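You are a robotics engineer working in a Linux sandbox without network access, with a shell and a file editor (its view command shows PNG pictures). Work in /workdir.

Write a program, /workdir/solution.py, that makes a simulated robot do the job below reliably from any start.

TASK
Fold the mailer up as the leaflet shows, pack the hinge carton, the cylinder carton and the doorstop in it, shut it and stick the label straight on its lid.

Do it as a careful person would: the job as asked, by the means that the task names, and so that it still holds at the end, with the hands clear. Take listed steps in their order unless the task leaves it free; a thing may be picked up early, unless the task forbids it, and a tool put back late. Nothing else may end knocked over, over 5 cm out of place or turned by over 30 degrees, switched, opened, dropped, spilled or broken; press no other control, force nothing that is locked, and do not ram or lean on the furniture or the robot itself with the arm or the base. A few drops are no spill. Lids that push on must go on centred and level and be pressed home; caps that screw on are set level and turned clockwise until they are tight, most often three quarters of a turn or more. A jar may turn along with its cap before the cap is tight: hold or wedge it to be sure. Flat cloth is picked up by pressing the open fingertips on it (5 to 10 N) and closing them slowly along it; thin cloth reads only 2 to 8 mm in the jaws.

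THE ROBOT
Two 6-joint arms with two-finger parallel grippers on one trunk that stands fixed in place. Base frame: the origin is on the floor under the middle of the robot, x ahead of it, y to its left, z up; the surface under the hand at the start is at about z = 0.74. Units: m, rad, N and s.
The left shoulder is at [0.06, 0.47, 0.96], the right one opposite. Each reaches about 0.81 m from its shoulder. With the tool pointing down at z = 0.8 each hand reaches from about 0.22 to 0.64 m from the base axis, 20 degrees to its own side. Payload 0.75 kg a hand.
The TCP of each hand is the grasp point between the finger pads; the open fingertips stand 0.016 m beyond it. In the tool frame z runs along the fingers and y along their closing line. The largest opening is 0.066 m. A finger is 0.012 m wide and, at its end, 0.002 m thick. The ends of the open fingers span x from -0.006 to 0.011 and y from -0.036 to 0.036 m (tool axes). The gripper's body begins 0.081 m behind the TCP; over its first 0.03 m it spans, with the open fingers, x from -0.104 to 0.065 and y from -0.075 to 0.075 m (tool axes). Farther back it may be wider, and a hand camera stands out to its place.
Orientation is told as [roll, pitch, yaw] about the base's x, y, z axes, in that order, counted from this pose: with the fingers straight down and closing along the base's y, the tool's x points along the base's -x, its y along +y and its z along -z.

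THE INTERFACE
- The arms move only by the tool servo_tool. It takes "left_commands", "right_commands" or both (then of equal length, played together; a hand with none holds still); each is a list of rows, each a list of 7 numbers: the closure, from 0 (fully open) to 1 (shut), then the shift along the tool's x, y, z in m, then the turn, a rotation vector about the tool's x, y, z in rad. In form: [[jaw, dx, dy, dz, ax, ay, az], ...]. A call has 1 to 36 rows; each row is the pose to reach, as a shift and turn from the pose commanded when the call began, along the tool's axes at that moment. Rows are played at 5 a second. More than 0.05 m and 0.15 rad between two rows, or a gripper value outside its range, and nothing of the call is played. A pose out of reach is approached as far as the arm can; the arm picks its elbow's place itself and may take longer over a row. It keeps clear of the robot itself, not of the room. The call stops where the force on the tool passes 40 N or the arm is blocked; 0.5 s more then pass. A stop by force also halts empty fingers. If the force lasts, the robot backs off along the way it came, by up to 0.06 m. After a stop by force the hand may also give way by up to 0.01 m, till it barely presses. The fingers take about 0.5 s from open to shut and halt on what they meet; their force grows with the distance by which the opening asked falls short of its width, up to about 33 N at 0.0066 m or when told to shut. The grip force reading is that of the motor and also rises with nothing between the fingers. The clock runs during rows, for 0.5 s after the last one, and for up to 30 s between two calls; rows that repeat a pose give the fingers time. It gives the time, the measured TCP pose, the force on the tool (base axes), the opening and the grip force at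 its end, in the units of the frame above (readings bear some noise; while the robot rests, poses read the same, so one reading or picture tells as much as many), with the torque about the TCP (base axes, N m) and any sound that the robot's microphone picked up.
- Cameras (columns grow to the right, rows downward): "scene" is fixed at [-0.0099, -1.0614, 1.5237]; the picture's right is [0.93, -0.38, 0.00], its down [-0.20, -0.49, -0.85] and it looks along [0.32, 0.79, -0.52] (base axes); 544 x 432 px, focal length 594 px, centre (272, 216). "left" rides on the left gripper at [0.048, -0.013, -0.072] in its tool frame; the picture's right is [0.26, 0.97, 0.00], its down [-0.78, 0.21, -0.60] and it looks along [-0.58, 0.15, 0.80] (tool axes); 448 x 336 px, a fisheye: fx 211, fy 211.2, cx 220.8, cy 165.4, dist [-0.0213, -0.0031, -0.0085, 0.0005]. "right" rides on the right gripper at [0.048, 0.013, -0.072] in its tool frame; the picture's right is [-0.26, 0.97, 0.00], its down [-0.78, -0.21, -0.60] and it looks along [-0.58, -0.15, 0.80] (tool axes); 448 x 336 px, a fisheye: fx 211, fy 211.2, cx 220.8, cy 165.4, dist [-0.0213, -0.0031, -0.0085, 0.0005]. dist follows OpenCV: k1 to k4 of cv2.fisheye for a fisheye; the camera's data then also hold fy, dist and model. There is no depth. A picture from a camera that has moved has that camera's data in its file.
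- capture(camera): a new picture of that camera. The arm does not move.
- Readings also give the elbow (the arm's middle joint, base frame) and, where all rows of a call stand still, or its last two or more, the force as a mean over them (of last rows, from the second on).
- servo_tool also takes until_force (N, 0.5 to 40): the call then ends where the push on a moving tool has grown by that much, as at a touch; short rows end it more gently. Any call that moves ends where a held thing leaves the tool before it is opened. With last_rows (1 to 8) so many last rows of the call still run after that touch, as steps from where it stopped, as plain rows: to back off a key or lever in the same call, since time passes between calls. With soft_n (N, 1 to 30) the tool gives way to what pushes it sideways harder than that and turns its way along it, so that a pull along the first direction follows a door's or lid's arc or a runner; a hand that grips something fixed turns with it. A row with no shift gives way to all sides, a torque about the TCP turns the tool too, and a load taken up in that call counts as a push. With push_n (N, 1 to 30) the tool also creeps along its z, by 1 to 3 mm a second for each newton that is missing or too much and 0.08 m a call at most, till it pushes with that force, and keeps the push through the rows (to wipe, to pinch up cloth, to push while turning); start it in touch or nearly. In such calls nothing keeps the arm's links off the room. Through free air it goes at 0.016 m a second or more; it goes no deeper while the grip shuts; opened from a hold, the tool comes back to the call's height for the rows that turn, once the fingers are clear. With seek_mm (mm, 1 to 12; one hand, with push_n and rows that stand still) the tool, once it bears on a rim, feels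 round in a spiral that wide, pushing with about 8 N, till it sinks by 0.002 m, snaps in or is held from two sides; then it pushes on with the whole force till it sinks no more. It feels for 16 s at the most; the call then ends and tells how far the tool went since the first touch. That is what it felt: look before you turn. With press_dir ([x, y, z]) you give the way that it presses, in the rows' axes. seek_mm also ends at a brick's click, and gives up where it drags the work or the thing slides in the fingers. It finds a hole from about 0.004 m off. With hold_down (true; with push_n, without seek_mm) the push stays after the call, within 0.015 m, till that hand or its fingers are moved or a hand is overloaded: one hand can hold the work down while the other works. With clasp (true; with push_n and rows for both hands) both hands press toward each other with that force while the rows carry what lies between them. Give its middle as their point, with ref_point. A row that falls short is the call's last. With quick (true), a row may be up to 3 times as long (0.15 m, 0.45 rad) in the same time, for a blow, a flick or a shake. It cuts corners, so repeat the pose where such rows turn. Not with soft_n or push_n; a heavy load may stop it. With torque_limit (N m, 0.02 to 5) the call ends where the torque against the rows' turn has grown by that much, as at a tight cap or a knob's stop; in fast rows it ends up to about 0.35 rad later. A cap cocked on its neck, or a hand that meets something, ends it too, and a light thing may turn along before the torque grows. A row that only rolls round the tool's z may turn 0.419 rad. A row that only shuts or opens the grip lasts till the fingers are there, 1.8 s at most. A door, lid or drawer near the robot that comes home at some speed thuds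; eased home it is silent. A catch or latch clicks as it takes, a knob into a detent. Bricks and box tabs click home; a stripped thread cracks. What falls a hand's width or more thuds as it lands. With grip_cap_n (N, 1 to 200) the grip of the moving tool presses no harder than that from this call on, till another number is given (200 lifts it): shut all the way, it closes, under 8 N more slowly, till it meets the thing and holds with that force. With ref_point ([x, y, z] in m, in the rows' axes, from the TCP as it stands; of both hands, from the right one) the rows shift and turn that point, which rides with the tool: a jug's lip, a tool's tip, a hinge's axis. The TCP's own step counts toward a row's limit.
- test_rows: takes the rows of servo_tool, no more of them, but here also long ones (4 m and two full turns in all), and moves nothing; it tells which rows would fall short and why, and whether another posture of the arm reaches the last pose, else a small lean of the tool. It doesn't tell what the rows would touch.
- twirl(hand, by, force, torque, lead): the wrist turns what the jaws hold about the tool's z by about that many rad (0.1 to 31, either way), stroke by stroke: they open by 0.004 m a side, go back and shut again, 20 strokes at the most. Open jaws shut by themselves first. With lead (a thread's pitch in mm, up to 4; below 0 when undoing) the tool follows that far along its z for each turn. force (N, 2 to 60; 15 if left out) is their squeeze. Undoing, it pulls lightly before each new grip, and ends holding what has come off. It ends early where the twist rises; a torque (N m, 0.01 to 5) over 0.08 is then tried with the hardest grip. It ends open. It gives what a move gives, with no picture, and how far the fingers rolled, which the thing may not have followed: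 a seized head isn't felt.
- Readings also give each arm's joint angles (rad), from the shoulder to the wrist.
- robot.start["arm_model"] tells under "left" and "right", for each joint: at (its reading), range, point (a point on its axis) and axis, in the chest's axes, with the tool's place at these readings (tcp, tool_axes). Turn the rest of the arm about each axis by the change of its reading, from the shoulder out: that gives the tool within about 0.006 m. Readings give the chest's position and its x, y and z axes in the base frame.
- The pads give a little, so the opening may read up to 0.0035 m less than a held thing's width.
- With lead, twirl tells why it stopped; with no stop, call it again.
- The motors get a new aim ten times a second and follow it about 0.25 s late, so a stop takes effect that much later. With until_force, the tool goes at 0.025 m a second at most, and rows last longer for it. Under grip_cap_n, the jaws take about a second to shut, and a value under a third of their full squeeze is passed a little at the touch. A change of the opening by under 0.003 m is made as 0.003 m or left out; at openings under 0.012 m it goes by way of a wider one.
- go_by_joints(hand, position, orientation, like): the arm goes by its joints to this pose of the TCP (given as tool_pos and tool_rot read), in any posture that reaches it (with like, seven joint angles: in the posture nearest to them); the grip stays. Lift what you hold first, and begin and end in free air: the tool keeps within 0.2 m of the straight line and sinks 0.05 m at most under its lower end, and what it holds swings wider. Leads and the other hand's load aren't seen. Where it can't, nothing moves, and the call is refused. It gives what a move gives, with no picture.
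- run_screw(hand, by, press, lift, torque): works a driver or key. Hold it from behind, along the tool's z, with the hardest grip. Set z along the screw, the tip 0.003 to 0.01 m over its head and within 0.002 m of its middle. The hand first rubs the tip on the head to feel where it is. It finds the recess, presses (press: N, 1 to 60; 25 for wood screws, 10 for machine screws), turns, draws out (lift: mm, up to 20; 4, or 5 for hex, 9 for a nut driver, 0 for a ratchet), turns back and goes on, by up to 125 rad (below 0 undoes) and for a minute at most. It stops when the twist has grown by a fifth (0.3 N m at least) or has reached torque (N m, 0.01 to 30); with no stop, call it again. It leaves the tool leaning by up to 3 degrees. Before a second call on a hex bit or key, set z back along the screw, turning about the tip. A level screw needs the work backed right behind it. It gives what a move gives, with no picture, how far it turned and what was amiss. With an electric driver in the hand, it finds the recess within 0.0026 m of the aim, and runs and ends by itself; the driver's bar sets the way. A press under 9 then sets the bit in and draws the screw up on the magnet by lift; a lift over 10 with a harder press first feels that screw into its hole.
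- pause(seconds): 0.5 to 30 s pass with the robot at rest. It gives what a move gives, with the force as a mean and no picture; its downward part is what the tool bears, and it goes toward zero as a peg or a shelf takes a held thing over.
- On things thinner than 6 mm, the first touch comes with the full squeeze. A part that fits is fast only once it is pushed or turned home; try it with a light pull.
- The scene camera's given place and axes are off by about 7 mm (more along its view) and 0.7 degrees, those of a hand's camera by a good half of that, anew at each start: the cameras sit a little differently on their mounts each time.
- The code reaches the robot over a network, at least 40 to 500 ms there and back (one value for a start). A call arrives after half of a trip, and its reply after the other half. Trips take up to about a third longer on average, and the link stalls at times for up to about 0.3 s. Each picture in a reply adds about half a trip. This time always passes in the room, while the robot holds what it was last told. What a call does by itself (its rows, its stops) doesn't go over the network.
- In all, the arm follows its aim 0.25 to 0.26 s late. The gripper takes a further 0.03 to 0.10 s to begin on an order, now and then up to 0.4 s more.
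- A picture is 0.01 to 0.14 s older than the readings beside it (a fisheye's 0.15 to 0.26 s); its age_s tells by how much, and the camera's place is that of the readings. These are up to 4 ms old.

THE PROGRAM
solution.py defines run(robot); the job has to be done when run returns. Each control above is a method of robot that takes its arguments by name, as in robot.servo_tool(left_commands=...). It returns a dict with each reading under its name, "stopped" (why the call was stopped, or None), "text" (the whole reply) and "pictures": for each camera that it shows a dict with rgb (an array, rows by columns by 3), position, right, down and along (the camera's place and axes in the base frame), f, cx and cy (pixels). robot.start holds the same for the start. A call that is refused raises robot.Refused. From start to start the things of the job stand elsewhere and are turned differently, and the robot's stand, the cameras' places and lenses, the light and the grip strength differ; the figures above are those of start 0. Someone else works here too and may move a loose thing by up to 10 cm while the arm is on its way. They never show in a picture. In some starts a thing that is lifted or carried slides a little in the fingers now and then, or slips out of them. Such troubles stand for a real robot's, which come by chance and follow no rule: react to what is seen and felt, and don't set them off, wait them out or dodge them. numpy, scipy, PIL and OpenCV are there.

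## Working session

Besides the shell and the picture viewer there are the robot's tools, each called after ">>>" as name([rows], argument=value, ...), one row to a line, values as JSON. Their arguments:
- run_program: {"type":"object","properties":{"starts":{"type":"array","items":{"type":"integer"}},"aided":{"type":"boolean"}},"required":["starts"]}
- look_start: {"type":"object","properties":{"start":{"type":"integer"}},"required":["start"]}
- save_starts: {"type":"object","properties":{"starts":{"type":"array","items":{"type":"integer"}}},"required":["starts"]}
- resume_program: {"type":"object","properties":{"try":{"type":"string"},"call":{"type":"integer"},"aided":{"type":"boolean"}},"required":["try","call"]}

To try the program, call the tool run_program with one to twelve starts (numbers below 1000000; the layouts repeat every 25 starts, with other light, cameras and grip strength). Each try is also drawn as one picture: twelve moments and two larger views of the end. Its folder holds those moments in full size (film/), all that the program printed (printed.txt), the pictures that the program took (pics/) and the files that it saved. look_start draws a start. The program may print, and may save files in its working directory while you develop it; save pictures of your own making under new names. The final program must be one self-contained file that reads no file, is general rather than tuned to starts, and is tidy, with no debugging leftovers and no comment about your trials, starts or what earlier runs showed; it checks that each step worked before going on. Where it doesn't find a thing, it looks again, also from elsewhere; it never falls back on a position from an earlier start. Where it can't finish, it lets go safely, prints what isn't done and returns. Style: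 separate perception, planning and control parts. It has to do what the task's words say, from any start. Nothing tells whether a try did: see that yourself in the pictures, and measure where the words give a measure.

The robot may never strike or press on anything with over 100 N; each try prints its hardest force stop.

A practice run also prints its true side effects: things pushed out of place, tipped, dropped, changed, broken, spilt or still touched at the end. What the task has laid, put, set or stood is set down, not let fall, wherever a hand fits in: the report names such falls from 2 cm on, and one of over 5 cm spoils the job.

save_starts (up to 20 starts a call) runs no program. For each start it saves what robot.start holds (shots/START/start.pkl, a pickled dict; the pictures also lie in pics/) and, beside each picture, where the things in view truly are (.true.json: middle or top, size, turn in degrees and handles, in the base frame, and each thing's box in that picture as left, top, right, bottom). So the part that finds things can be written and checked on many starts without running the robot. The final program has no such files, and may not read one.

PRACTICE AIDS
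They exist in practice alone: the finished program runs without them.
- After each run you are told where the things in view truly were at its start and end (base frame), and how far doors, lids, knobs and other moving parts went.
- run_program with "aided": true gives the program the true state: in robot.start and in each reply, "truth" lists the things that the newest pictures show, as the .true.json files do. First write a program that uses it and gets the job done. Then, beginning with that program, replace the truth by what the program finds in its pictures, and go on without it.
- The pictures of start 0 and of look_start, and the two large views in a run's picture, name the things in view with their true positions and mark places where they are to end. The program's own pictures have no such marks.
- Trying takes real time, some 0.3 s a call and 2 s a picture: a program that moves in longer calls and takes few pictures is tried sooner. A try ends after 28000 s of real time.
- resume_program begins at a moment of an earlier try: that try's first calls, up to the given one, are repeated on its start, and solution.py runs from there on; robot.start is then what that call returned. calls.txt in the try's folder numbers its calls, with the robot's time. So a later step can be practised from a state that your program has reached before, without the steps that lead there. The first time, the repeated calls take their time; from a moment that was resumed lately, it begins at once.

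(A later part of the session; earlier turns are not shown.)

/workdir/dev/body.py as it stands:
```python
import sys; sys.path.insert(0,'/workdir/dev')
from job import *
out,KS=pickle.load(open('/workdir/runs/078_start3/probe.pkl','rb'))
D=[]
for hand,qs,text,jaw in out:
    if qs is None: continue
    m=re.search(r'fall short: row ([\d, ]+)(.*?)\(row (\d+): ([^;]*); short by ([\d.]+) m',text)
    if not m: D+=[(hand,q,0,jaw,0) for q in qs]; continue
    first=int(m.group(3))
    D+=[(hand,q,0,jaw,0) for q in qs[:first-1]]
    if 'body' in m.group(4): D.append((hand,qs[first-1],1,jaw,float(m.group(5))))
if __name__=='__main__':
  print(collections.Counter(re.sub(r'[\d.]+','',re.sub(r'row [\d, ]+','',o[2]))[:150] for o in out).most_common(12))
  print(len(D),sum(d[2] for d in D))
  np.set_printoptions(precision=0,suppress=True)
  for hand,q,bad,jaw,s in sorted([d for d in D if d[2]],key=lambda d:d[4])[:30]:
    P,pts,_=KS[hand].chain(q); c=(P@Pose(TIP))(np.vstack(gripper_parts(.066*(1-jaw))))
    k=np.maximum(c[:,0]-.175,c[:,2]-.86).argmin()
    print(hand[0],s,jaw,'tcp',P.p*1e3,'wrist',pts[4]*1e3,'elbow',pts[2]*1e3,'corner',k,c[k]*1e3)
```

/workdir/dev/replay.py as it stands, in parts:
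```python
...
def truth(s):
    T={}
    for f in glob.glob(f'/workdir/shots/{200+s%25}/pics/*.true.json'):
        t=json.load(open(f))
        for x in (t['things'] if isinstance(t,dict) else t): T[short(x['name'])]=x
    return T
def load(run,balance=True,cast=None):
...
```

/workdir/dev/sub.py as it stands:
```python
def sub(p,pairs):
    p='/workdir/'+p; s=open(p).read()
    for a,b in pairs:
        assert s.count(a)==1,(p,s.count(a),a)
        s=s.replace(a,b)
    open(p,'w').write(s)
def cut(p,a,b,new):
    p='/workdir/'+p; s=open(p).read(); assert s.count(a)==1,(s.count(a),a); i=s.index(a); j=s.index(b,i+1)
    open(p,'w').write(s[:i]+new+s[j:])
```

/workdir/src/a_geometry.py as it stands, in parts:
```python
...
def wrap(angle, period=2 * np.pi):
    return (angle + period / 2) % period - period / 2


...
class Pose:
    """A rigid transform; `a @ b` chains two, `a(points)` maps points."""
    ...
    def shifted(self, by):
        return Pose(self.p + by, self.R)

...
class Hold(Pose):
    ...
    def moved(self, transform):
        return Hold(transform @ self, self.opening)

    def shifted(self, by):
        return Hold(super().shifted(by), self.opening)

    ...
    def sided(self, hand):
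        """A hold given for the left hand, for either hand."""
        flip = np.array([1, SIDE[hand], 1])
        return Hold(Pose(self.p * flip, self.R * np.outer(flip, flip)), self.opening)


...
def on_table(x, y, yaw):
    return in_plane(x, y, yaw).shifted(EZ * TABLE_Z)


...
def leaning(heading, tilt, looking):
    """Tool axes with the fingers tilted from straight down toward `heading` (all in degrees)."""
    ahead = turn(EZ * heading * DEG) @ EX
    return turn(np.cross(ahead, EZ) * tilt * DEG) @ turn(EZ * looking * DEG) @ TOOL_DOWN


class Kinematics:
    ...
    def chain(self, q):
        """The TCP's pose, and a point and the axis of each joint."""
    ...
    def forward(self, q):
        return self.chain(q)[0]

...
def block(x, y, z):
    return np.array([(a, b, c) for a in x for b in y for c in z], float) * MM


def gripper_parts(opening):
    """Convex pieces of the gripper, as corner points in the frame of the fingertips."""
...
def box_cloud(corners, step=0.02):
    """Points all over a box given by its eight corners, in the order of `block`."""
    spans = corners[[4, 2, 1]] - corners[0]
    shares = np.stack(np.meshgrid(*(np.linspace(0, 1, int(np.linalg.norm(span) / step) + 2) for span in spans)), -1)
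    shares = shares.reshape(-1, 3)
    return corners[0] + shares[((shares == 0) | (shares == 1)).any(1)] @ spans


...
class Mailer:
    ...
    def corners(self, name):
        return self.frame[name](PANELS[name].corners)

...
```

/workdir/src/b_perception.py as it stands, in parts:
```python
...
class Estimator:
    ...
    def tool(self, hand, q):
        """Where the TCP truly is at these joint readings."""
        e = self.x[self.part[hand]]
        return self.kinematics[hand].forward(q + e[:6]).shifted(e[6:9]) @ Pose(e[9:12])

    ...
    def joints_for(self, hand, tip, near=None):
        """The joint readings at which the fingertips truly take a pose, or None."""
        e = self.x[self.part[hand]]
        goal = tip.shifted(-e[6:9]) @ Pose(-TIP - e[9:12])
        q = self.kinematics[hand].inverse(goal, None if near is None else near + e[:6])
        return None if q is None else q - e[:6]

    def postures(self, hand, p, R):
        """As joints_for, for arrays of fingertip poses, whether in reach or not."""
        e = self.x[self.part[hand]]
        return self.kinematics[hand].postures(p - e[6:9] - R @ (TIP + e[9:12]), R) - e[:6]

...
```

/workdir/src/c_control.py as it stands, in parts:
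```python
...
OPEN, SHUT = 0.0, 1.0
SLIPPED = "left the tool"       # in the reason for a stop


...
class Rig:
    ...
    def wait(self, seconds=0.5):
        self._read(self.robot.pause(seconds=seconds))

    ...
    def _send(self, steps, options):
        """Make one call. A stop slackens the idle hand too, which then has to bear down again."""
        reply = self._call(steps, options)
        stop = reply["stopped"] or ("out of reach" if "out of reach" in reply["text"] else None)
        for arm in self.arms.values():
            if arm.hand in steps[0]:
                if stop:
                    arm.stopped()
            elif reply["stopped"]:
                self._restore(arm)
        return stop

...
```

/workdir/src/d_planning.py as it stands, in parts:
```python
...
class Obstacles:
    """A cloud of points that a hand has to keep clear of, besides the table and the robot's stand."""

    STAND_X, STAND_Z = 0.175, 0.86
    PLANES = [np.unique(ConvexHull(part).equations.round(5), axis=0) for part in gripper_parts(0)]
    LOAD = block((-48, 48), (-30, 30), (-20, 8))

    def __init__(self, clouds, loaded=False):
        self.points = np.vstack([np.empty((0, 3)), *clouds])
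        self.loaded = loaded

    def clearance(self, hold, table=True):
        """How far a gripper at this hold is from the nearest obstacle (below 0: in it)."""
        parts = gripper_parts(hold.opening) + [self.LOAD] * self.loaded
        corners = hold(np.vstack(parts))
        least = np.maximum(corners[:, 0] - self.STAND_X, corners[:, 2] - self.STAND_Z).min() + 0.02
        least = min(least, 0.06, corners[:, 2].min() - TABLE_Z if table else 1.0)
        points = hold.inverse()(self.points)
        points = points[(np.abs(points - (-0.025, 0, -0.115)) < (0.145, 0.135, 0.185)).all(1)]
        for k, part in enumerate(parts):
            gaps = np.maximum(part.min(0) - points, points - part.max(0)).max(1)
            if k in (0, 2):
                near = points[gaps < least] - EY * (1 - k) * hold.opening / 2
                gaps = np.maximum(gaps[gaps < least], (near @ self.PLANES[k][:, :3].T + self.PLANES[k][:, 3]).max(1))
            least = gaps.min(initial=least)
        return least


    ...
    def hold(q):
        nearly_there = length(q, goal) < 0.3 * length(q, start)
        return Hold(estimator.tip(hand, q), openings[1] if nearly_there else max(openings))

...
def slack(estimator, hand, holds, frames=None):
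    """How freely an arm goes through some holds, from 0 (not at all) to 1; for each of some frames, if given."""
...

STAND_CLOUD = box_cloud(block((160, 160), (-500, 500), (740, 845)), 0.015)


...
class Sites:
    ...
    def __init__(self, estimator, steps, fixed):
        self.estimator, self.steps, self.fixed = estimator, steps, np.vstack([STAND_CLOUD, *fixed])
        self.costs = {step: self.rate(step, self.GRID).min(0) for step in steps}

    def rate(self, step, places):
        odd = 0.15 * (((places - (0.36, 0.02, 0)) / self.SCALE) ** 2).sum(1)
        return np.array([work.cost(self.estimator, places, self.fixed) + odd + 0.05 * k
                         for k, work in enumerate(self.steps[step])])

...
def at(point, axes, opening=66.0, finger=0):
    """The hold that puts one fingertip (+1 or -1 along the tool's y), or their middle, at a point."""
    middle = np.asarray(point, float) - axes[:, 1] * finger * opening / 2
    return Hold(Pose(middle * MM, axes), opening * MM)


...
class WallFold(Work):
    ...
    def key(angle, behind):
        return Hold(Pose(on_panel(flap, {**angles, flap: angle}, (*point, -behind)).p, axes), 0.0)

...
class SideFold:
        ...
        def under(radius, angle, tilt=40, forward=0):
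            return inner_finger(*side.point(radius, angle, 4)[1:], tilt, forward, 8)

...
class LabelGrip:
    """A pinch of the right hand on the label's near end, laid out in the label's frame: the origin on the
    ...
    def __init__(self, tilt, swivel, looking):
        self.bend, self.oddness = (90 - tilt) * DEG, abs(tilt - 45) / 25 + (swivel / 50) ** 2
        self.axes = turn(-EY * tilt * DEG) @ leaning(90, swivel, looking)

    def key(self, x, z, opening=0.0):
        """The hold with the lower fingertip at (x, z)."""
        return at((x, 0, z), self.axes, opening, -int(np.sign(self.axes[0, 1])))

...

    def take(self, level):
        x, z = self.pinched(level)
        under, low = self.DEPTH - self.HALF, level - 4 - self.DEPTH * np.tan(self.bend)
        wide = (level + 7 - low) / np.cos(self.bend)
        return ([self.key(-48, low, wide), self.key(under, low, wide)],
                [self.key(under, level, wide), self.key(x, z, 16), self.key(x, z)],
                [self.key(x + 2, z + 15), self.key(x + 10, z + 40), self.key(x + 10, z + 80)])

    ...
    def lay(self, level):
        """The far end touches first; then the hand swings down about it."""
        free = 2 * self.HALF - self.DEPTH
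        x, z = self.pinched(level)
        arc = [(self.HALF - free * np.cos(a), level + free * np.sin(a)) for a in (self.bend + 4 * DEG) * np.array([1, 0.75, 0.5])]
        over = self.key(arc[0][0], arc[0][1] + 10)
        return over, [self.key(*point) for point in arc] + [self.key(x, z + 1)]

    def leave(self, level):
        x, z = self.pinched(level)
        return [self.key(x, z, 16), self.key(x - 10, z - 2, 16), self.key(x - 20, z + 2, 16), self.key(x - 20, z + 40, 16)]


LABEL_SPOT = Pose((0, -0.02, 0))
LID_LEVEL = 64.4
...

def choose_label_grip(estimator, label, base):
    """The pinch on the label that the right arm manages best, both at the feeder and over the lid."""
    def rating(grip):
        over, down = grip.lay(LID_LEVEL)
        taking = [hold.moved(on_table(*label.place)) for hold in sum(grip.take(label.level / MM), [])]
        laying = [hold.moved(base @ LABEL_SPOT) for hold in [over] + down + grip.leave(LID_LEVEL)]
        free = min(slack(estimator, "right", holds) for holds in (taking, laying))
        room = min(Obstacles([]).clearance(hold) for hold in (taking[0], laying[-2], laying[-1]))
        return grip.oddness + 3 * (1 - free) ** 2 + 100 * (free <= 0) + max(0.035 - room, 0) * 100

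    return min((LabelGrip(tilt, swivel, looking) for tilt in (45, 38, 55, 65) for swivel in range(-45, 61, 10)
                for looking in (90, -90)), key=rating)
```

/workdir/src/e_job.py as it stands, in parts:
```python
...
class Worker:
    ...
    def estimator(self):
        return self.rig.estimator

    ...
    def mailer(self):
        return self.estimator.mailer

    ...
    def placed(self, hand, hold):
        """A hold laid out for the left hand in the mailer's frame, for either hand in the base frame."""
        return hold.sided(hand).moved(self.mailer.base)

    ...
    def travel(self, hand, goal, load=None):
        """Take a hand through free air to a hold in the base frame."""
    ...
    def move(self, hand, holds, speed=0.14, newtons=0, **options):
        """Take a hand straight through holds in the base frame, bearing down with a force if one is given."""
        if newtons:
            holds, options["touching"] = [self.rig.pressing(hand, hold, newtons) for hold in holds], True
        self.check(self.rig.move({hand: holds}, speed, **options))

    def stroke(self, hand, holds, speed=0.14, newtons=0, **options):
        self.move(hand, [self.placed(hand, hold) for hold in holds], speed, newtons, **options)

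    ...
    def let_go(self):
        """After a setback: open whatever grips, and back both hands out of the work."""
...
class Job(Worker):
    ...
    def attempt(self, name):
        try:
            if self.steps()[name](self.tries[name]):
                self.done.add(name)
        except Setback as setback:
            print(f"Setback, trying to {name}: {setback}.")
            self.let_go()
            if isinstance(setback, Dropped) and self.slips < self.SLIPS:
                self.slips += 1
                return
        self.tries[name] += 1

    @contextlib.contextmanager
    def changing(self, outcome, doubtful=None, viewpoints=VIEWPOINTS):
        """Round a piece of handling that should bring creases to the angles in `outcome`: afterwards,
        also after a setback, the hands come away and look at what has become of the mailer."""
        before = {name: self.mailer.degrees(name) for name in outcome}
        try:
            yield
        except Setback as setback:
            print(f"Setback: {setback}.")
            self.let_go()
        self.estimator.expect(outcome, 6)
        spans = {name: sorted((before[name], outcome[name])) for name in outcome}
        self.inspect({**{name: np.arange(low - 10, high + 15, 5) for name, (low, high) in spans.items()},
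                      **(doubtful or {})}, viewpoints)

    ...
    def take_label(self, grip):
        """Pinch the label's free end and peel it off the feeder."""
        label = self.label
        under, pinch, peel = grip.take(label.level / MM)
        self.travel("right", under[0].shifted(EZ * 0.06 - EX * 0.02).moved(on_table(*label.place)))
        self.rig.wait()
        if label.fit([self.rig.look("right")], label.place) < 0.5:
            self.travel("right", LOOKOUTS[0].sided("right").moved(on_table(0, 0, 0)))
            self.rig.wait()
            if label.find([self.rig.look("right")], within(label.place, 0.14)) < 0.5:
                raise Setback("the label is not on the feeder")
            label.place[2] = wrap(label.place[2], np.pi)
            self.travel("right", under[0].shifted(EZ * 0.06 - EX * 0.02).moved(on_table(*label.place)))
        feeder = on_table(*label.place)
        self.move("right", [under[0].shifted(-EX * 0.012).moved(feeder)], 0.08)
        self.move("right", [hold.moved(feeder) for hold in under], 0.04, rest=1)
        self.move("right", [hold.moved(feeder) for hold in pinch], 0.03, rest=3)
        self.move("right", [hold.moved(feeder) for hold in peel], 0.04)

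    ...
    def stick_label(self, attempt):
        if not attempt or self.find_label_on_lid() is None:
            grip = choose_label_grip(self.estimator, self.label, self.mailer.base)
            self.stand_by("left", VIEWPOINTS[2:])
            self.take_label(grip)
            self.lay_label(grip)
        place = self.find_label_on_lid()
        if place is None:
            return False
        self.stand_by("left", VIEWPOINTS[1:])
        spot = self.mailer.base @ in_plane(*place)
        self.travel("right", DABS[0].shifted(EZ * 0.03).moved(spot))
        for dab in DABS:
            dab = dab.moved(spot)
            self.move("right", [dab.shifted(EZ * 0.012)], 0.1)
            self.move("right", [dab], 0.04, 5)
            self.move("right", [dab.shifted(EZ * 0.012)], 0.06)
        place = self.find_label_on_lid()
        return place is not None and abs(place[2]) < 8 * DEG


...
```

```bash
cd /tmp; cat > /workdir/dev/body2.py <<'E'
import sys; sys.path.insert(0,'/workdir/dev')
from body import *
from scipy.optimize import differential_evolution
np.set_printoptions(precision=0,suppress=True)
D=[d for d in D if not d[2] or d[4]<.03]
C=[];W=[]
for hand,q,bad,jaw,s in D:
    P,pts,_=KS[hand].chain(q); T=P@Pose(TIP); parts=gripper_parts(.066*(1-jaw))
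    c=T(np.vstack([np.vstack(parts)]+[(p[:,None]+p[None]).reshape(-1,3)[::3]/2 for p in parts[4:]]))*[1,SIDE[hand],1]; C.append(c); W.append(np.linspace(pts[2],pts[4],6)*[1,SIDE[hand],1])
C=np.array(C);W=np.array(W); bad=np.array([d[2] for d in D])>0; S=np.array([d[4] for d in D])
def plate(C,X,Z): 
    dx,dz=C[...,0]-X,C[...,2]-Z; return np.where((dx>0)&(dz>0),np.hypot(dx,dz),np.maximum(dx,dz))
g=plate(C,.15,.84).min(1)
print('plate gap bins  ok/bad')
for a in range(-30,60,5):
    m=(g*1e3>=a)&(g*1e3<a+5); print(a,(m&~bad).sum(),(m&bad).sum(),end=' | ')
print()
for i in np.flatnonzero(bad&(g>.03)):
    r=np.hypot(C[i,:,0]-.06,C[i,:,1]-.47); k=r.argmin(); print(S[i],'g',round(g[i],3),'near',k,C[i,k]*1e3,'r',round(r[k],3),'wrist',W[i,-1]*1e3,'elbow',W[i,0]*1e3)
for run,n in (('075_start119',5),('075_start103','end')):
    j=pickle.load(open(f'/workdir/runs/{run}/ck_{n}.pkl','rb'))[0]; e=j.estimator
    if n==5:
        for w in STEPS['right front ear']:
            hs=[j.placed('right',h) for h in w.stroke(48,168)[0]]
            print([round(1e3*plate(h(np.vstack(gripper_parts(0))),.15,.84).min()) for h in hs],[round(1e3*plate((e.kinematics['right'].forward(e.joints_for('right',h))@Pose(TIP))(np.vstack(gripper_parts(0))),.15,.84).min()) for h in hs])
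    else:
        grip=choose_label_grip(e,j.label,j.mailer.base); print(grip.bend/DEG,grip.oddness)
        for h in sum(grip.take(75),[]):
            h=h.moved(on_table(*j.label.place)); c=h(np.vstack(gripper_parts(h.opening))); q=e.joints_for('right',h); print(round(1e3*plate(c,.15,.84).min()),round(1e3*np.hypot(c[:,0]-.06,c[:,1]+.47).min()),e.kinematics['right'].chain(q)[1][4]*1e3,q/DEG)
E
python3 /workdir/dev/body2.py
```

```text
plate gap bins  ok/bad
-30 0 4 | -25 1 2 | -20 1 4 | -15 3 9 | -10 7 16 | -5 10 14 | 0 12 27 | 5 27 22 | 10 42 28 | 15 64 23 | 20 79 22 | 25 91 15 | 30 128 16 | 35 169 7 | 40 173 7 | 45 200 5 | 50 211 4 | 55 248 8 | 
0.01 g 0.05 near 58 [117. 457. 904.] r 0.058 wrist [ 217.  427. 1027.] elbow [  41.  475. 1265.]
0.013 g 0.044 near 40 [153. 429. 884.] r 0.101 wrist [261. 408. 994.] elbow [ 126.  450. 1258.]
0.014 g 0.057 near 44 [106. 531. 916.] r 0.076 wrist [ 124.  600. 1054.] elbow [  26.  401. 1256.]
0.018 g 0.073 near 58 [193. 421. 962.] r 0.142 wrist [333. 341. 964.] elbow [ 199.  404. 1225.]
0.016 g 0.048 near 69 [133. 474. 941.] r 0.074 wrist [ 192.  547. 1029.] elbow [  31.  453. 1264.]
0.006 g 0.043 near 23 [196. 207. 810.] r 0.296 wrist [345.  84. 904.] elbow [ 217.  257. 1113.]
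0.015 g 0.038 near 43 [136. 486. 917.] r 0.078 wrist [ 187.  462. 1024.] elbow [   2.  474. 1260.]
0.003 g 0.033 near 44 [129. 425. 946.] r 0.083 wrist [ 217.  319. 1020.] elbow [  90.  441. 1263.]
0.008 g 0.046 near 40 [140. 488. 907.] r 0.082 wrist [ 239.  477. 1027.] elbow [  58.  470. 1266.]
0.004 g 0.031 near 40 [160. 114. 923.] r 0.37 wrist [ 189.   -7. 1017.] elbow [ 120.  247. 1160.]
0.026 g 0.033 near 1 [138. 511. 880.] r 0.088 wrist [ 263.  612. 1028.] elbow [ 107.  503. 1260.]
0.007 g 0.057 near 57 [175. 472. 954.] r 0.115 wrist [281. 398. 963.] elbow [ 175.  433. 1241.]
0.013 g 0.057 near 56 [156. 536. 923.] r 0.117 wrist [257. 640. 995.] elbow [ 136.  536. 1249.]
0.01 g 0.056 near 42 [133. 481. 930.] r 0.073 wrist [ 199.  559. 1048.] elbow [  23.  446. 1263.]
0.015 g 0.051 near 57 [ 94. 485. 981.] r 0.037 wrist [ 188.  536. 1054.] elbow [ -10.  434. 1256.]
0.014 g 0.058 near 46 [121. 504. 996.] r 0.07 wrist [ 236.  484. 1100.] elbow [ -20.  463. 1255.]
0.011 g 0.038 near 40 [141. 500. 884.] r 0.086 wrist [ 234.  531. 1005.] elbow [  91.  481. 1264.]
0.006 g 0.075 near 43 [107. 426. 988.] r 0.065 wrist [  52.  362. 1075.] elbow [  71.  620. 1226.]
0.012 g 0.045 near 70 [187. 276. 900.] r 0.231 wrist [ 275.  219. 1013.] elbow [ 145.  371. 1237.]
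0.026 g 0.038 near 46 [136. 478. 946.] r 0.077 wrist [ 222.  375. 1026.] elbow [  67.  466. 1266.]
0.011 g 0.053 near 70 [214. 258. 902.] r 0.262 wrist [ 278.  165. 1008.] elbow [ 154.  338. 1219.]
0.009 g 0.039 near 45 [138. 474. 921.] r 0.078 wrist [ 197.  493. 1025.] elbow [  17.  463. 1263.]
0.007 g 0.036 near 68 [169. 483. 924.] r 0.11 wrist [ 294.  529. 1001.] elbow [ 139.  490. 1255.]
0.016 g 0.033 near 55 [  85.  470. 1078.] r 0.025 wrist [ 121.  491. 1053.] elbow [-132.  404. 1189.]
0.003 g 0.032 near 46 [143. 399. 892.] r 0.109 wrist [245. 313. 974.] elbow [ 146.  397. 1244.]
0.014 g 0.038 near 70 [207. 140. 891.] r 0.362 wrist [314.  66. 975.] elbow [ 186.  270. 1154.]
0.004 g 0.045 near 46 [109. 456. 981.] r 0.051 wrist [ 220.  516. 1072.] elbow [  -7.  451. 1258.]
0.012 g 0.03 near 68 [186. 288. 908.] r 0.221 wrist [288. 204. 988.] elbow [ 165.  348. 1220.]
0.003 g 0.049 near 21 [200. 233. 803.] r 0.275 wrist [341. 122. 922.] elbow [ 214.  279. 1143.]
0.007 g 0.047 near 57 [195. 314. 948.] r 0.206 wrist [ 217.  211. 1023.] elbow [ 114.  380. 1247.]
0.007 g 0.059 near 44 [112. 533. 993.] r 0.082 wrist [ 211.  597. 1094.] elbow [  21.  437. 1262.]
0.005 g 0.034 near 40 [184. 415. 843.] r 0.136 wrist [276. 400. 969.] elbow [ 166.  436. 1245.]
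0.023 g 0.042 near 70 [200. 228. 892.] r 0.279 wrist [273. 140. 995.] elbow [ 158.  318. 1207.]
0.013 g 0.036 near 46 [205. 200. 845.] r 0.307 wrist [329. 160. 932.] elbow [ 207.  300. 1168.]
0.017 g 0.03 near 1 [183. 564. 807.] r 0.154 wrist [332. 700. 882.] elbow [ 239.  622. 1156.]
0.022 g 0.033 near 23 [184. 521. 767.] r 0.134 wrist [349. 475. 897.] elbow [ 267.  473. 1185.]
0.025 g 0.033 near 68 [184. 164. 886.] r 0.33 wrist [ 252.  100. 1008.] elbow [ 146.  303. 1201.]
0.029 g 0.058 near 43 [ 81. 475. 939.] r 0.021 wrist [  91.  437. 1054.] elbow [-105.  642. 1152.]
0.009 g 0.04 near 23 [154. 520. 889.] r 0.107 wrist [308. 391. 977.] elbow [ 174.  434. 1242.]
0.004 g 0.095 near 68 [ 80. 487. 986.] r 0.026 wrist [  42.  600. 1085.] elbow [  77.  345. 1239.]
0.006 g 0.041 near 46 [211. 216. 824.] r 0.295 wrist [353. 189. 883.] elbow [ 239.  298. 1138.]
0.017 g 0.051 near 70 [166. 420. 919.] r 0.118 wrist [ 263.  373. 1030.] elbow [  93.  454. 1264.]
0.021 g 0.032 near 56 [241.  82. 885.] r 0.428 wrist [ 241.  -13. 1016.] elbow [ 146.  241. 1144.]
0.028 g 0.042 near 59 [138. 442. 927.] r 0.083 wrist [ 207.  401. 1029.] elbow [  40.  479. 1265.]
0.009 g 0.035 near 56 [116. 459. 900.] r 0.057 wrist [243. 450. 999.] elbow [ 101.  465. 1263.]
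0.018 g 0.031 near 71 [184.  82. 911.] r 0.408 wrist [ 195.   21. 1023.] elbow [ 121.  266. 1180.]
0.006 g 0.056 near 3 [132. 536. 903.] r 0.097 wrist [ 216.  676. 1048.] elbow [  89.  508. 1262.]
0.028 g 0.032 near 57 [205. 205. 919.] r 0.303 wrist [266. 122. 999.] elbow [ 154.  311. 1204.]
0.027 g 0.033 near 45 [168. 363. 908.] r 0.152 wrist [272. 361. 970.] elbow [ 162.  417. 1244.]
0.001 g 0.031 near 55 [ 115.  519. 1062.] r 0.074 wrist [ 161.  532. 1050.] elbow [ -32.  413. 1246.]
0.029 g 0.063 near 76 [141. 469. 942.] r 0.081 wrist [ 213.  457. 1054.] elbow [  -6.  475. 1259.]
[28, 29, 50, 67, 81, 89, 88, 81, 70] [16, 16, 37, 55, 69, 77, 76, 69, 57]
[31, 31, 52, 69, 83, 91, 90, 84, 72] [17, 17, 38, 56, 70, 78, 77, 70, 59]
[34, 35, 56, 73, 87, 94, 94, 87, 75] [22, 21, 43, 60, 75, 82, 81, 75, 63]
52.0 0.53
23 98 [ 181. -379.  961.] [ 37.   5. 162. -84.  44.  41.]
34 118 [ 201. -381.  961.] [ 32.   6. 159. -87.  43.  38.]
49 118 [ 201. -381.  981.] [ 32.  -1. 159. -79.  44.  28.]
44 112 [ 195. -380.  984.] [ 34.  -2. 160. -77.  44.  27.]
36 106 [ 189. -380.  979.] [ 35.  -1. 161. -78.  45.  30.]
45 108 [ 191. -380.  994.] [ 35.  -6. 160. -73.  45.  22.]
67 116 [ 199. -381. 1019.] [ 33. -12. 158. -66.  47.  10.]
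95 116 [ 198. -381. 1058.] [ 33. -22. 154. -56.  53.  -6.]
```

```bash
cd /workdir; python3 - <<'E'
import sys; sys.path.insert(0,'/workdir/dev')
from sub import *
sub('src/d_planning.py',[
('''    """A cloud of points that a hand has to keep clear of, besides the table and the robot's stand."""

    STAND_X, STAND_Z = 0.175, 0.86
''','''    """A cloud of points that a hand has to keep clear of, besides the table, the robot's stand and its shoulders."""

    STAND_X, STAND_Z = 0.155, 0.84
    SHOULDER, SHOULDER_RADIUS, SHOULDER_Z = (0.06, 0.47), 0.1, 1.0
'''),
('''        least = np.maximum(corners[:, 0] - self.STAND_X, corners[:, 2] - self.STAND_Z).min() + 0.02
        least = min(least, 0.06, corners[:, 2].min() - TABLE_Z if table else 1.0)
''','''        off_shoulder = np.linalg.norm(np.abs(corners[:, :2]) - self.SHOULDER, axis=1) - self.SHOULDER_RADIUS
        least = min(np.maximum(corners[:, 0] - self.STAND_X, corners[:, 2] - self.STAND_Z).min(), 0.06,
                    np.maximum(off_shoulder, corners[:, 2] - self.SHOULDER_Z).min(),
                    corners[:, 2].min() - TABLE_Z if table else 1.0)
'''),
('''        room = min(Obstacles([]).clearance(hold) for hold in (taking[0], laying[-2], laying[-1]))
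''','''        room = min(Obstacles([]).clearance(hold) for hold in (taking[0], taking[-1], laying[-2], laying[-1]))
''')])
E
cat dev/layouts.py | head -30; cat > /tmp/t.py <<'E'
import sys; sys.path.insert(0,'/workdir/dev')
from replay import *
j=pickle.load(open('/workdir/runs/075_start103/ck_end.pkl','rb'))[0]; e=j.estimator
for s in range(25):
    t=truth(s)['label']; j.label.place=np.array([*t['centre'][:2],wrap((t['yaw']+90)*DEG,np.pi)])
    g=choose_label_grip(e,j.label,on_table(.35,0,0)); hs=[h.moved(on_table(*j.label.place)) for h in sum(g.take(75),[])]
    over,down=g.lay(LID_LEVEL); la=[h.moved(on_table(.35,0,0)@LABEL_SPOT) for h in [over]+down+g.leave(LID_LEVEL)]
    print(s,j.label.place*[1e3,1e3,57.3],'tilt',round(90-g.bend/DEG),'odd',round(g.oddness,2),'free',slack(e,'right',hs).round(2),slack(e,'right',la).round(2),'room',round(min(Obstacles([]).clearance(h) for h in hs),3),round(min(Obstacles([]).clearance(h) for h in la),3))
E
cd /tmp; python3 t.py
```

```text
import sys,json; sys.path.insert(0,'/workdir/dev')
from harness import *
def truth(s):
    T={}
    for f in glob.glob(f'/workdir/shots/{s}/pics/*.true.json'):
        t=json.load(open(f)); t=t['things'] if isinstance(t,dict) else t
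        for x in t: T[x['name']]=x
    return T
class Fake:
    def __init__(s,n): s.start=pickle.load(open(f'/workdir/shots/{n}/start.pkl','rb'))
if __name__=='__main__':
  ims=[]
  for s in range(25):
    T=truth(s); r=Fake(s); rig=Rig(r)
    cell=.0036; c0=np.array([.05,-.62]); size=(240,345)
    im=0
    v=rig.view('scene',r.start['pictures']['scene']); v.hidden[:]=False
    im=np.dstack([top_view(v,v.rgb[...,k],c0,size,cell,.74) for k in (2,1,0)]).astype(np.uint8).copy()
    px=lambda p:np.round((np.array(p)[...,:2]-c0)[...,::-1]/cell).astype(np.int32)
    m=T['mailer']; M=Mailer([*m['centre'][:2],(m['yaw']+90)*DEG],{k:0 for k in HINGES})
    for n in PANELS: cv2.polylines(im,[px(M.corners(n))],True,(0,255,255),1)
    for n,col in (('hinge carton',(255,128,0)),('cylinder carton',(0,255,0)),('doorstop',(0,0,255)),('label',(255,255,255))):
        if n in T:
            t=T[n]; F=on_table(*t['centre'][:2],t['yaw']*DEG); a,b=np.array(t['size'][:2])/2
            cv2.polylines(im,[px(F([(a,b,0),(a,-b,0),(-a,-b,0),(-a,b,0)]))],True,col,1)
            if n=='label':
                F=on_table(*t['centre'][:2],(t['yaw']+90)*DEG); cv2.polylines(im,[px(F([(.103,.06,0),(.103,-.06,0),(-.017,-.06,0),(-.017,.06,0)]))],True,(255,0,255),1)
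    cv2.line(im,px([.175,-.62]),px([.175,.62]),(0,0,255),1); cv2.circle(im,px([.36,0]),3,(0,0,255),-1)
    im=im[::-1,::-1].copy(); cv2.putText(im,str(s),(5,20),0,.6,(255,255,255),2); ims.append(im)
  cv2.imwrite('/workdir/tmp/a.png',grid(ims,5))
0 [ 439. -427.  -13.] tilt 38 odd 0.29 free 1.0 1.0 room 0.053 0.033
1 [ 509. -203.  -36.] tilt 38 odd 0.29 free 1.0 1.0 room 0.053 0.033
2 [ 458. -362.   21.] tilt 38 odd 0.53 free 1.0 1.0 room 0.051 0.033
3 [ 318. -482.   -5.] tilt 38 odd 0.53 free 0.76 1.0 room -0.004 0.033
4 [ 436. -343.   31.] tilt 38 odd 0.53 free 1.0 1.0 room 0.051 0.033
5 [ 490. -283.  -27.] tilt 38 odd 0.29 free 1.0 1.0 room 0.053 0.033
6 [ 387. -490.   -7.] tilt 38 odd 0.53 free 1.0 1.0 room 0.051 0.033
7 [ 364. -397.   25.] tilt 38 odd 0.53 free 1.0 0.75 room 0.051 0.033
8 [ 541. -412.  -33.] tilt 38 odd 0.29 free 1.0 1.0 room 0.053 0.033
9 [ 619. -258.   12.] tilt 38 odd 0.53 free 1.0 1.0 room 0.051 0.033
10 [ 396. -301.  -10.] tilt 38 odd 0.29 free 1.0 1.0 room 0.053 0.033
11 [ 478. -441.   17.] tilt 38 odd 0.53 free 1.0 1.0 room 0.051 0.033
12 [ 441. -406.   27.] tilt 38 odd 0.53 free 0.97 1.0 room 0.051 0.033
13 [ 530. -295.  -12.] tilt 38 odd 0.29 free 0.93 1.0 room 0.053 0.033
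14 [ 486. -203.    0.] tilt 38 odd 0.29 free 0.9 1.0 room 0.053 0.033
15 [ 388. -433.    9.] tilt 38 odd 0.53 free 1.0 1.0 room 0.05 0.033
16 [ 560. -272.    3.] tilt 38 odd 0.29 free 1.0 1.0 room 0.053 0.033
17 [ 484. -226.   36.] tilt 38 odd 0.53 free 1.0 1.0 room 0.051 0.033
18 [ 481. -308.    4.] tilt 38 odd 0.29 free 0.94 1.0 room 0.053 0.033
19 [ 449. -362.  -14.] tilt 38 odd 0.29 free 1.0 1.0 room 0.053 0.033
20 [ 463. -264.    9.] tilt 38 odd 0.29 free 1.0 1.0 room 0.053 0.033
21 [ 446. -392.    6.] tilt 38 odd 0.53 free 1.0 1.0 room 0.051 0.033
22 [ 512. -277.  -35.] tilt 38 odd 0.29 free 1.0 1.0 room 0.053 0.033
23 [ 312. -274.  -31.] tilt 38 odd 0.37 free 1.0 1.0 room 0.025 0.03
24 [ 558. -267.   19.] tilt 38 odd 0.53 free 1.0 1.0 room 0.051 0.033
```

```bash
cd /tmp; cat > /tmp/t.py <<'E'
import sys; sys.path.insert(0,'/workdir/dev')
from replay import *
j=pickle.load(open('/workdir/runs/075_start103/ck_end.pkl','rb'))[0]; e=j.estimator
for s in (3,):
  t=truth(s)['label']; j.label.place=np.array([*t['centre'][:2],wrap((t['yaw']+90)*DEG,np.pi)])
  for tilt in (30,38,45,55):
   for look in (90,-90):
    o=[]
    for sw in range(-55,61,10):
     g=LabelGrip(tilt,sw,look); hs=[h.moved(on_table(*j.label.place)) for h in sum(g.take(75),[])]
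     over,down=g.lay(LID_LEVEL); la=[h.moved(on_table(.35,0,0)@LABEL_SPOT) for h in [over]+down+g.leave(LID_LEVEL)]
     f=slack(e,'right',hs),slack(e,'right',la)
     if min(f)>0: o.append(f"{sw}:{f[0]:.1f},{f[1]:.1f},{1e3*min(Obstacles([]).clearance(h) for h in hs):.0f},{1e3*min(Obstacles([]).clearance(h) for h in la):.0f}")
    print(tilt,look,*o)
E
python3 t.py; grep -l "complete" /workdir/runs/*start3/log.txt
```

```text
30 90 -25:1.0,1.0,14,46 -15:0.8,1.0,6,43 -5:0.1,1.0,-1,47
30 -90 45:1.0,0.1,24,42 55:1.0,1.0,22,36
38 90 -25:0.8,1.0,-4,33 -15:0.5,1.0,-23,30 -5:0.3,1.0,-20,33 55:0.6,0.3,5,34
38 -90 15:0.4,0.2,-23,30 25:0.6,0.8,-10,33 55:1.0,0.4,5,35
45 90 -35:1.0,0.2,1,18 -25:0.6,1.0,-14,19 -15:0.3,1.0,-42,21 -5:0.1,1.0,-41,16 25:0.3,1.0,-30,20 35:0.8,0.8,-19,19 45:1.0,0.5,-19,20
45 -90 5:0.0,0.6,-43,16 15:0.2,1.0,-43,21 25:0.5,1.0,-21,19 35:0.8,0.8,-9,18 45:1.0,0.3,-5,25
55 90 -35:0.9,0.1,-17,11 -25:0.5,1.0,-22,6 -15:0.2,1.0,-51,4 25:0.3,1.0,-40,3 35:0.7,1.0,-40,7 45:1.0,1.0,-41,14
55 -90 -25:0.4,0.3,-33,3 -15:0.1,0.7,-61,2 15:0.1,1.0,-72,4 25:0.4,1.0,-31,6 35:0.8,1.0,-20,11 45:1.0,0.9,-18,20grep: /workdir/runs/*start3/log.txt: No such file or directory
```

```bash
cd /workdir; python3 - <<'E'
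import sys; sys.path.insert(0,'/workdir/dev')
from sub import *
sub('src/d_planning.py',[
('''    def take(self, level):
''','''    def take(self, level):
        """The ways under the label's free end, into the pinch, and up off the feeder."""
'''),
('''        return ([self.key(-48, low, wide), self.key(under, low, wide)],
''','''        return ([self.key(-56, low + 60, wide), self.key(-52, low, wide), self.key(under, low, wide)],
'''),
('''def choose_label_grip(estimator, label, base):
    """The pinch on the label that the right arm manages best, both at the feeder and over the lid."""
''','''def label_grips(estimator, label, base):
    """Pinches on the label; first those that the right arm manages best, both at the feeder and over the lid."""
'''),
('''        room = min(Obstacles([]).clearance(hold) for hold in (taking[0], taking[-1], laying[-2], laying[-1]))
''','''        room = min(Obstacles([]).clearance(hold) for hold in taking[:2] + laying[-2:])
'''),
('''    return min((LabelGrip(tilt, swivel, looking) for tilt in (45, 38, 55, 65) for swivel in range(-45, 61, 10)
                for looking in (90, -90)), key=rating)''','''    return sorted((LabelGrip(tilt, swivel, looking) for tilt in (45, 38, 30, 55) for swivel in range(-45, 61, 10)
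                   for looking in (90, -90)), key=rating)'''),
('''        self.bend, self.oddness = (90 - tilt) * DEG, abs(tilt - 45) / 25 + (swivel / 50) ** 2
''','''        self.bend, self.oddness = (90 - tilt) * DEG, ((tilt - 43) / 13) ** 2 + (swivel / 50) ** 2
'''),
('''STAND_CLOUD = box_cloud(block((160, 160), (-500, 500), (740, 845)), 0.015)
''','''def stand_cloud(estimator):
    """The edge of the robot's stand, as near as it seems to either arm by its own readings."""
    errors = []
    for hand, kinematics in estimator.kinematics.items():
        low = at((260, 140, 30), leaning(-90, 45, 0)).sided(hand).moved(on_table(0, 0, 0))
        q = estimator.postures(hand, low.p, low.R)
        errors.append((estimator.tool(hand, q)(-EZ * 0.08) - kinematics.forward(q)(-EZ * 0.08))[0])
    return box_cloud(block((157, 157), (-500, 500), (740, 845)), 0.015) + EX * max(*errors, 0.003)
'''),
('''        self.estimator, self.steps, self.fixed = estimator, steps, np.vstack([STAND_CLOUD, *fixed])
        self.costs = {step: self.rate(step, self.GRID).min(0) for step in steps}
''','''        self.estimator, self.steps, self.things, self.stand = estimator, steps, fixed, stand_cloud(estimator)
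        self.shun_stand(0)

    def shun_stand(self, by):
        """Rate all places, keeping farther off the robot's stand than so far."""
        self.stand = self.stand + EX * by
        self.fixed = np.vstack([self.stand, *self.things])
        self.costs = {step: self.rate(step, self.GRID).min(0) for step in self.steps}
'''),
])
sub('src/e_job.py',[
('''        self.travel("right", under[0].shifted(EZ * 0.06 - EX * 0.02).moved(on_table(*label.place)))
        self.rig.wait()
        if label.fit''','''        self.travel("right", under[0].moved(on_table(*label.place)))
        self.rig.wait()
        if label.fit'''),
('''            self.travel("right", under[0].shifted(EZ * 0.06 - EX * 0.02).moved(on_table(*label.place)))
        feeder = on_table(*label.place)
        self.move("right", [under[0].shifted(-EX * 0.012).moved(feeder)], 0.08)
        self.move("right", [hold.moved(feeder) for hold in under], 0.04, rest=1)
''','''            self.travel("right", under[0].moved(on_table(*label.place)))
        feeder = on_table(*label.place)
        self.move("right", [hold.moved(feeder) for hold in under[:2]], 0.08)
        self.move("right", [under[2].moved(feeder)], 0.04, rest=1)
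'''),
('''            grip = choose_label_grip(self.estimator, self.label, self.mailer.base)
''','''            grip = label_grips(self.estimator, self.label, self.mailer.base)[attempt]
'''),
])
E
grep -n "STAND_CLOUD\|choose_label_grip" -r src dev --include=*.py | cut -c1-150; cat > /tmp/t.py <<'E'
import sys; sys.path.insert(0,'/workdir/dev')
from replay import *
for d in sorted(glob.glob('/workdir/runs/07[45]*/ck_1.pkl')):
    j=pickle.load(open(d,'rb'))[0]; print(round(stand_cloud(j.estimator)[0,0]*1e3),end=' ')
e=j.estimator
for s in (3,23,7,0,1,2):
    t=truth(s)['label']; j.label.place=np.array([*t['centre'][:2],wrap((t['yaw']+90)*DEG,np.pi)]); o=[]
    for g in label_grips(e,j.label,on_table(.35,0,0))[:4]:
        hs=[h.moved(on_table(*j.label.place)) for h in sum(g.take(75),[])]
        o.append(f"t{round(90-g.bend/DEG)} odd{g.oddness:.1f} f{slack(e,'right',hs):.1f} r{1e3*min(Obstacles([]).clearance(h) for h in hs):.0f} |")
    print(s,*o)
E
cd /tmp; python3 t.py
```

```text
dev/body2.py:27:        grip=choose_label_grip(e,j.label,j.mailer.base); print(grip.bend/DEG,grip.oddness)
167 160 164 160 165 161 160 160 160 160 160 160 160 160 160 161 160 160 162 169 166 3 t30 odd2.2 f1.0 r18 | t30 odd1.2 f1.0 r8 | t30 odd1.8 f1.0 r24 | t30 odd1.1 f0.8 r1 |
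23 t30 odd1.1 f1.0 r39 | t38 odd0.2 f1.0 r25 | t30 odd1.2 f1.0 r40 | t30 odd1.0 f1.0 r32 |
7 t38 odd0.4 f1.0 r51 | t30 odd1.2 f1.0 r44 | t45 odd0.1 f1.0 r24 | t45 odd0.3 f1.0 r48 |
0 t38 odd0.2 f1.0 r53 | t38 odd0.4 f1.0 r51 | t38 odd0.4 f1.0 r51 | t38 odd0.2 f1.0 r52 |
1 t38 odd0.2 f1.0 r53 | t38 odd0.2 f1.0 r53 | t38 odd0.4 f1.0 r51 | t38 odd0.4 f1.0 r51 |
2 t38 odd0.4 f1.0 r51 | t38 odd0.4 f1.0 r51 | t38 odd0.2 f0.8 r52 | t30 odd1.2 f1.0 r46 |
```

```bash
cd /workdir; python3 - <<'E'
import sys; sys.path.insert(0,'/workdir/dev')
from sub import *
sub('src/d_planning.py',[('''100 * (free <= 0) + max(0.035 - room, 0) * 100''','''100 * (free <= 0) + (max(0.035 - room, 0) / 0.013) ** 2''')])
sub('src/c_control.py',[
('''        stop = reply["stopped"] or ("out of reach" if "out of reach" in reply["text"] else None)
''','''        stop = reply["stopped"] or next((line for line in reply["text"].splitlines() if "out of reach" in line), None)
'''),
('''SLIPPED = "left the tool"       # in the reason for a stop
''','''SLIPPED, CRAMPED = "left the tool", "robot's body"      # in the reason for a stop
''')])
sub('src/e_job.py',[
('''            print(f"Setback, trying to {name}: {setback}.")
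            self.let_go()
            if isinstance''','''            self.recover(setback)
            if isinstance'''),
('''            print(f"Setback: {setback}.")
            self.let_go()
''','''            self.recover(setback)
'''),
('''    @contextlib.contextmanager
    def changing(''','''    def recover(self, setback):
        print(f"Setback: {setback}.")
        self.let_go()
        if CRAMPED in str(setback) and self.sites:
            self.sites.shun_stand(0.01)

    @contextlib.contextmanager
    def changing(''')])
E
cat dev/obs.py; grep -n "== 5" -A14 runs/075_start112/log.txt | cut -c1-220 | head -24; python3 dev/obs.py 075_start112 236 253
```

```text
"""dev: show recorded observations.  obs.py run n n n ..."""
import sys; sys.path.insert(0,'/workdir/dev')
from job import *
def load(run,n): return pickle.load(open(glob.glob(f'/workdir/runs/{run}*/obs_{int(n):04d}.pkl')[0],'rb'))
if __name__=='__main__':
    ims=[]
    for n in sys.argv[2:]:
        views,prior,est,who,ok=load(sys.argv[1],n)
        for v in views:
            if not ok:
                est.x,est.P=prior[0].copy(),prior[1].copy()
            sh=est.observe(v)
            im=draw(v,est.mailer,1.4); cv2.putText(im,f'{n} {v.name} {sh:.2f}',(5,20),0,.6,(0,255,255),2); ims.append(im)
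    cv2.imwrite('/tmp/o.png',grid(ims,2 if len(ims)<5 else 3))
115:== 5 fold the right front ear call 219 t=468 real 472
116-  [222] hold_down:383<fold_ear:434 l 0.93 [358.  45.  -2.] d[-1.  3.  0.] f=56 b=50/47 lid=-4/0 LfE=89/86 LbE=86
117-    223 hold_down:384<fold_ear:434 l at[  1. 200.  15.] off[1. 0. 2.] o66.0 Fz3
118-    224 hold_down:385<fold_ear:434 l at[  0. 200.   2.] off[-0. -0.  4.] o66.0 Fz13
119-    felt left 0.6
120-    225 hold_down:387<fold_ear:434 l at[  0. 200.   3.] off[-0. -0.  5.] o66.0 Fz19
121-  [226] fold_ear:435<attempt:180 r 0.86 [358.  44.  -2.] d[-1.  2.  0.] f=56 b=49 lid=-4/0 LfE=89/86 LbE=85
122-    230 fold_ear:443<attempt:180 l at[ -1. 201.  66.] off[-1.  0. -2.] o66.0 Fz-5
123-  [236] fold_ear:439<attempt:180 lr 0.86 0.88 [358.  44.  -2.] d[-1.  1.  0.] f=53 b=49 lid=-3? LfE=89/86 LbE=85 RfE=50/88!
124:== 5 fold the right front ear AGAIN call 236 t=504 real 501
125-  [239] hold_down:383<fold_ear:434 l 0.90 [358.  45.  -2.] d[-1.  2.  0.] f=53 b=49 lid=-3/0 LfE=89/86 LbE=85 RfE=50/88!
126-    240 hold_down:384<fold_ear:434 l at[  0. 199.  14.] off[ 0. -1.  1.] o66.0 Fz4
127-    241 hold_down:385<fold_ear:434 l at[  0. 201.   3.] off[-0.  1.  5.] o66.0 Fz17
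128-    felt left -0.2
129-    242 hold_down:387<fold_ear:434 l at[ -0. 201.   2.] off[-1.  1.  5.] o66.0 Fz19
130-  [243] fold_ear:435<attempt:180 r 0.87 [359.  43.  -2.] d[-1.  1.  0.] f=53 b=48 lid=-3/0 LfE=89/86 LbE=84 RfE=50/88!
131-    247 fold_ear:443<attempt:180 l at[  2. 203.  69.] off[2. 2. 2.] o66.0 Fz-6
132-  [253] fold_ear:439<attempt:180 lr 0.85 0.82 [359.  44.  -2.] d[-1.  2.  0.] f=52 b=49 lid=-3? LfE=90/86 LbE=86 RfE=75/93!
133:== 5 fold the right front ear AGAIN call 253 t=540 real 532
134-  [256] hold_down:383<fold_ear:434 l 0.91 [358.  44.  -2.] d[-2.  2.  0.] f=52 b=49 lid=-3/0 LfE=90/86 LbE=86 RfE=75/93!
135-    257 hold_down:384<fold_ear:434 l at[  1. 200.  13.] off[ 1. -0.  0.] o66.0 Fz4
136-    258 hold_down:385<fold_ear:434 l at[  1. 200.   3.] off[1. 0. 4.] o66.0 Fz16
137-    felt left 0.2
138-    259 hold_down:387<fold_ear:434 l at[  0. 200.   3.] off[ 0. -0.  5.] o66.0 Fz18
```

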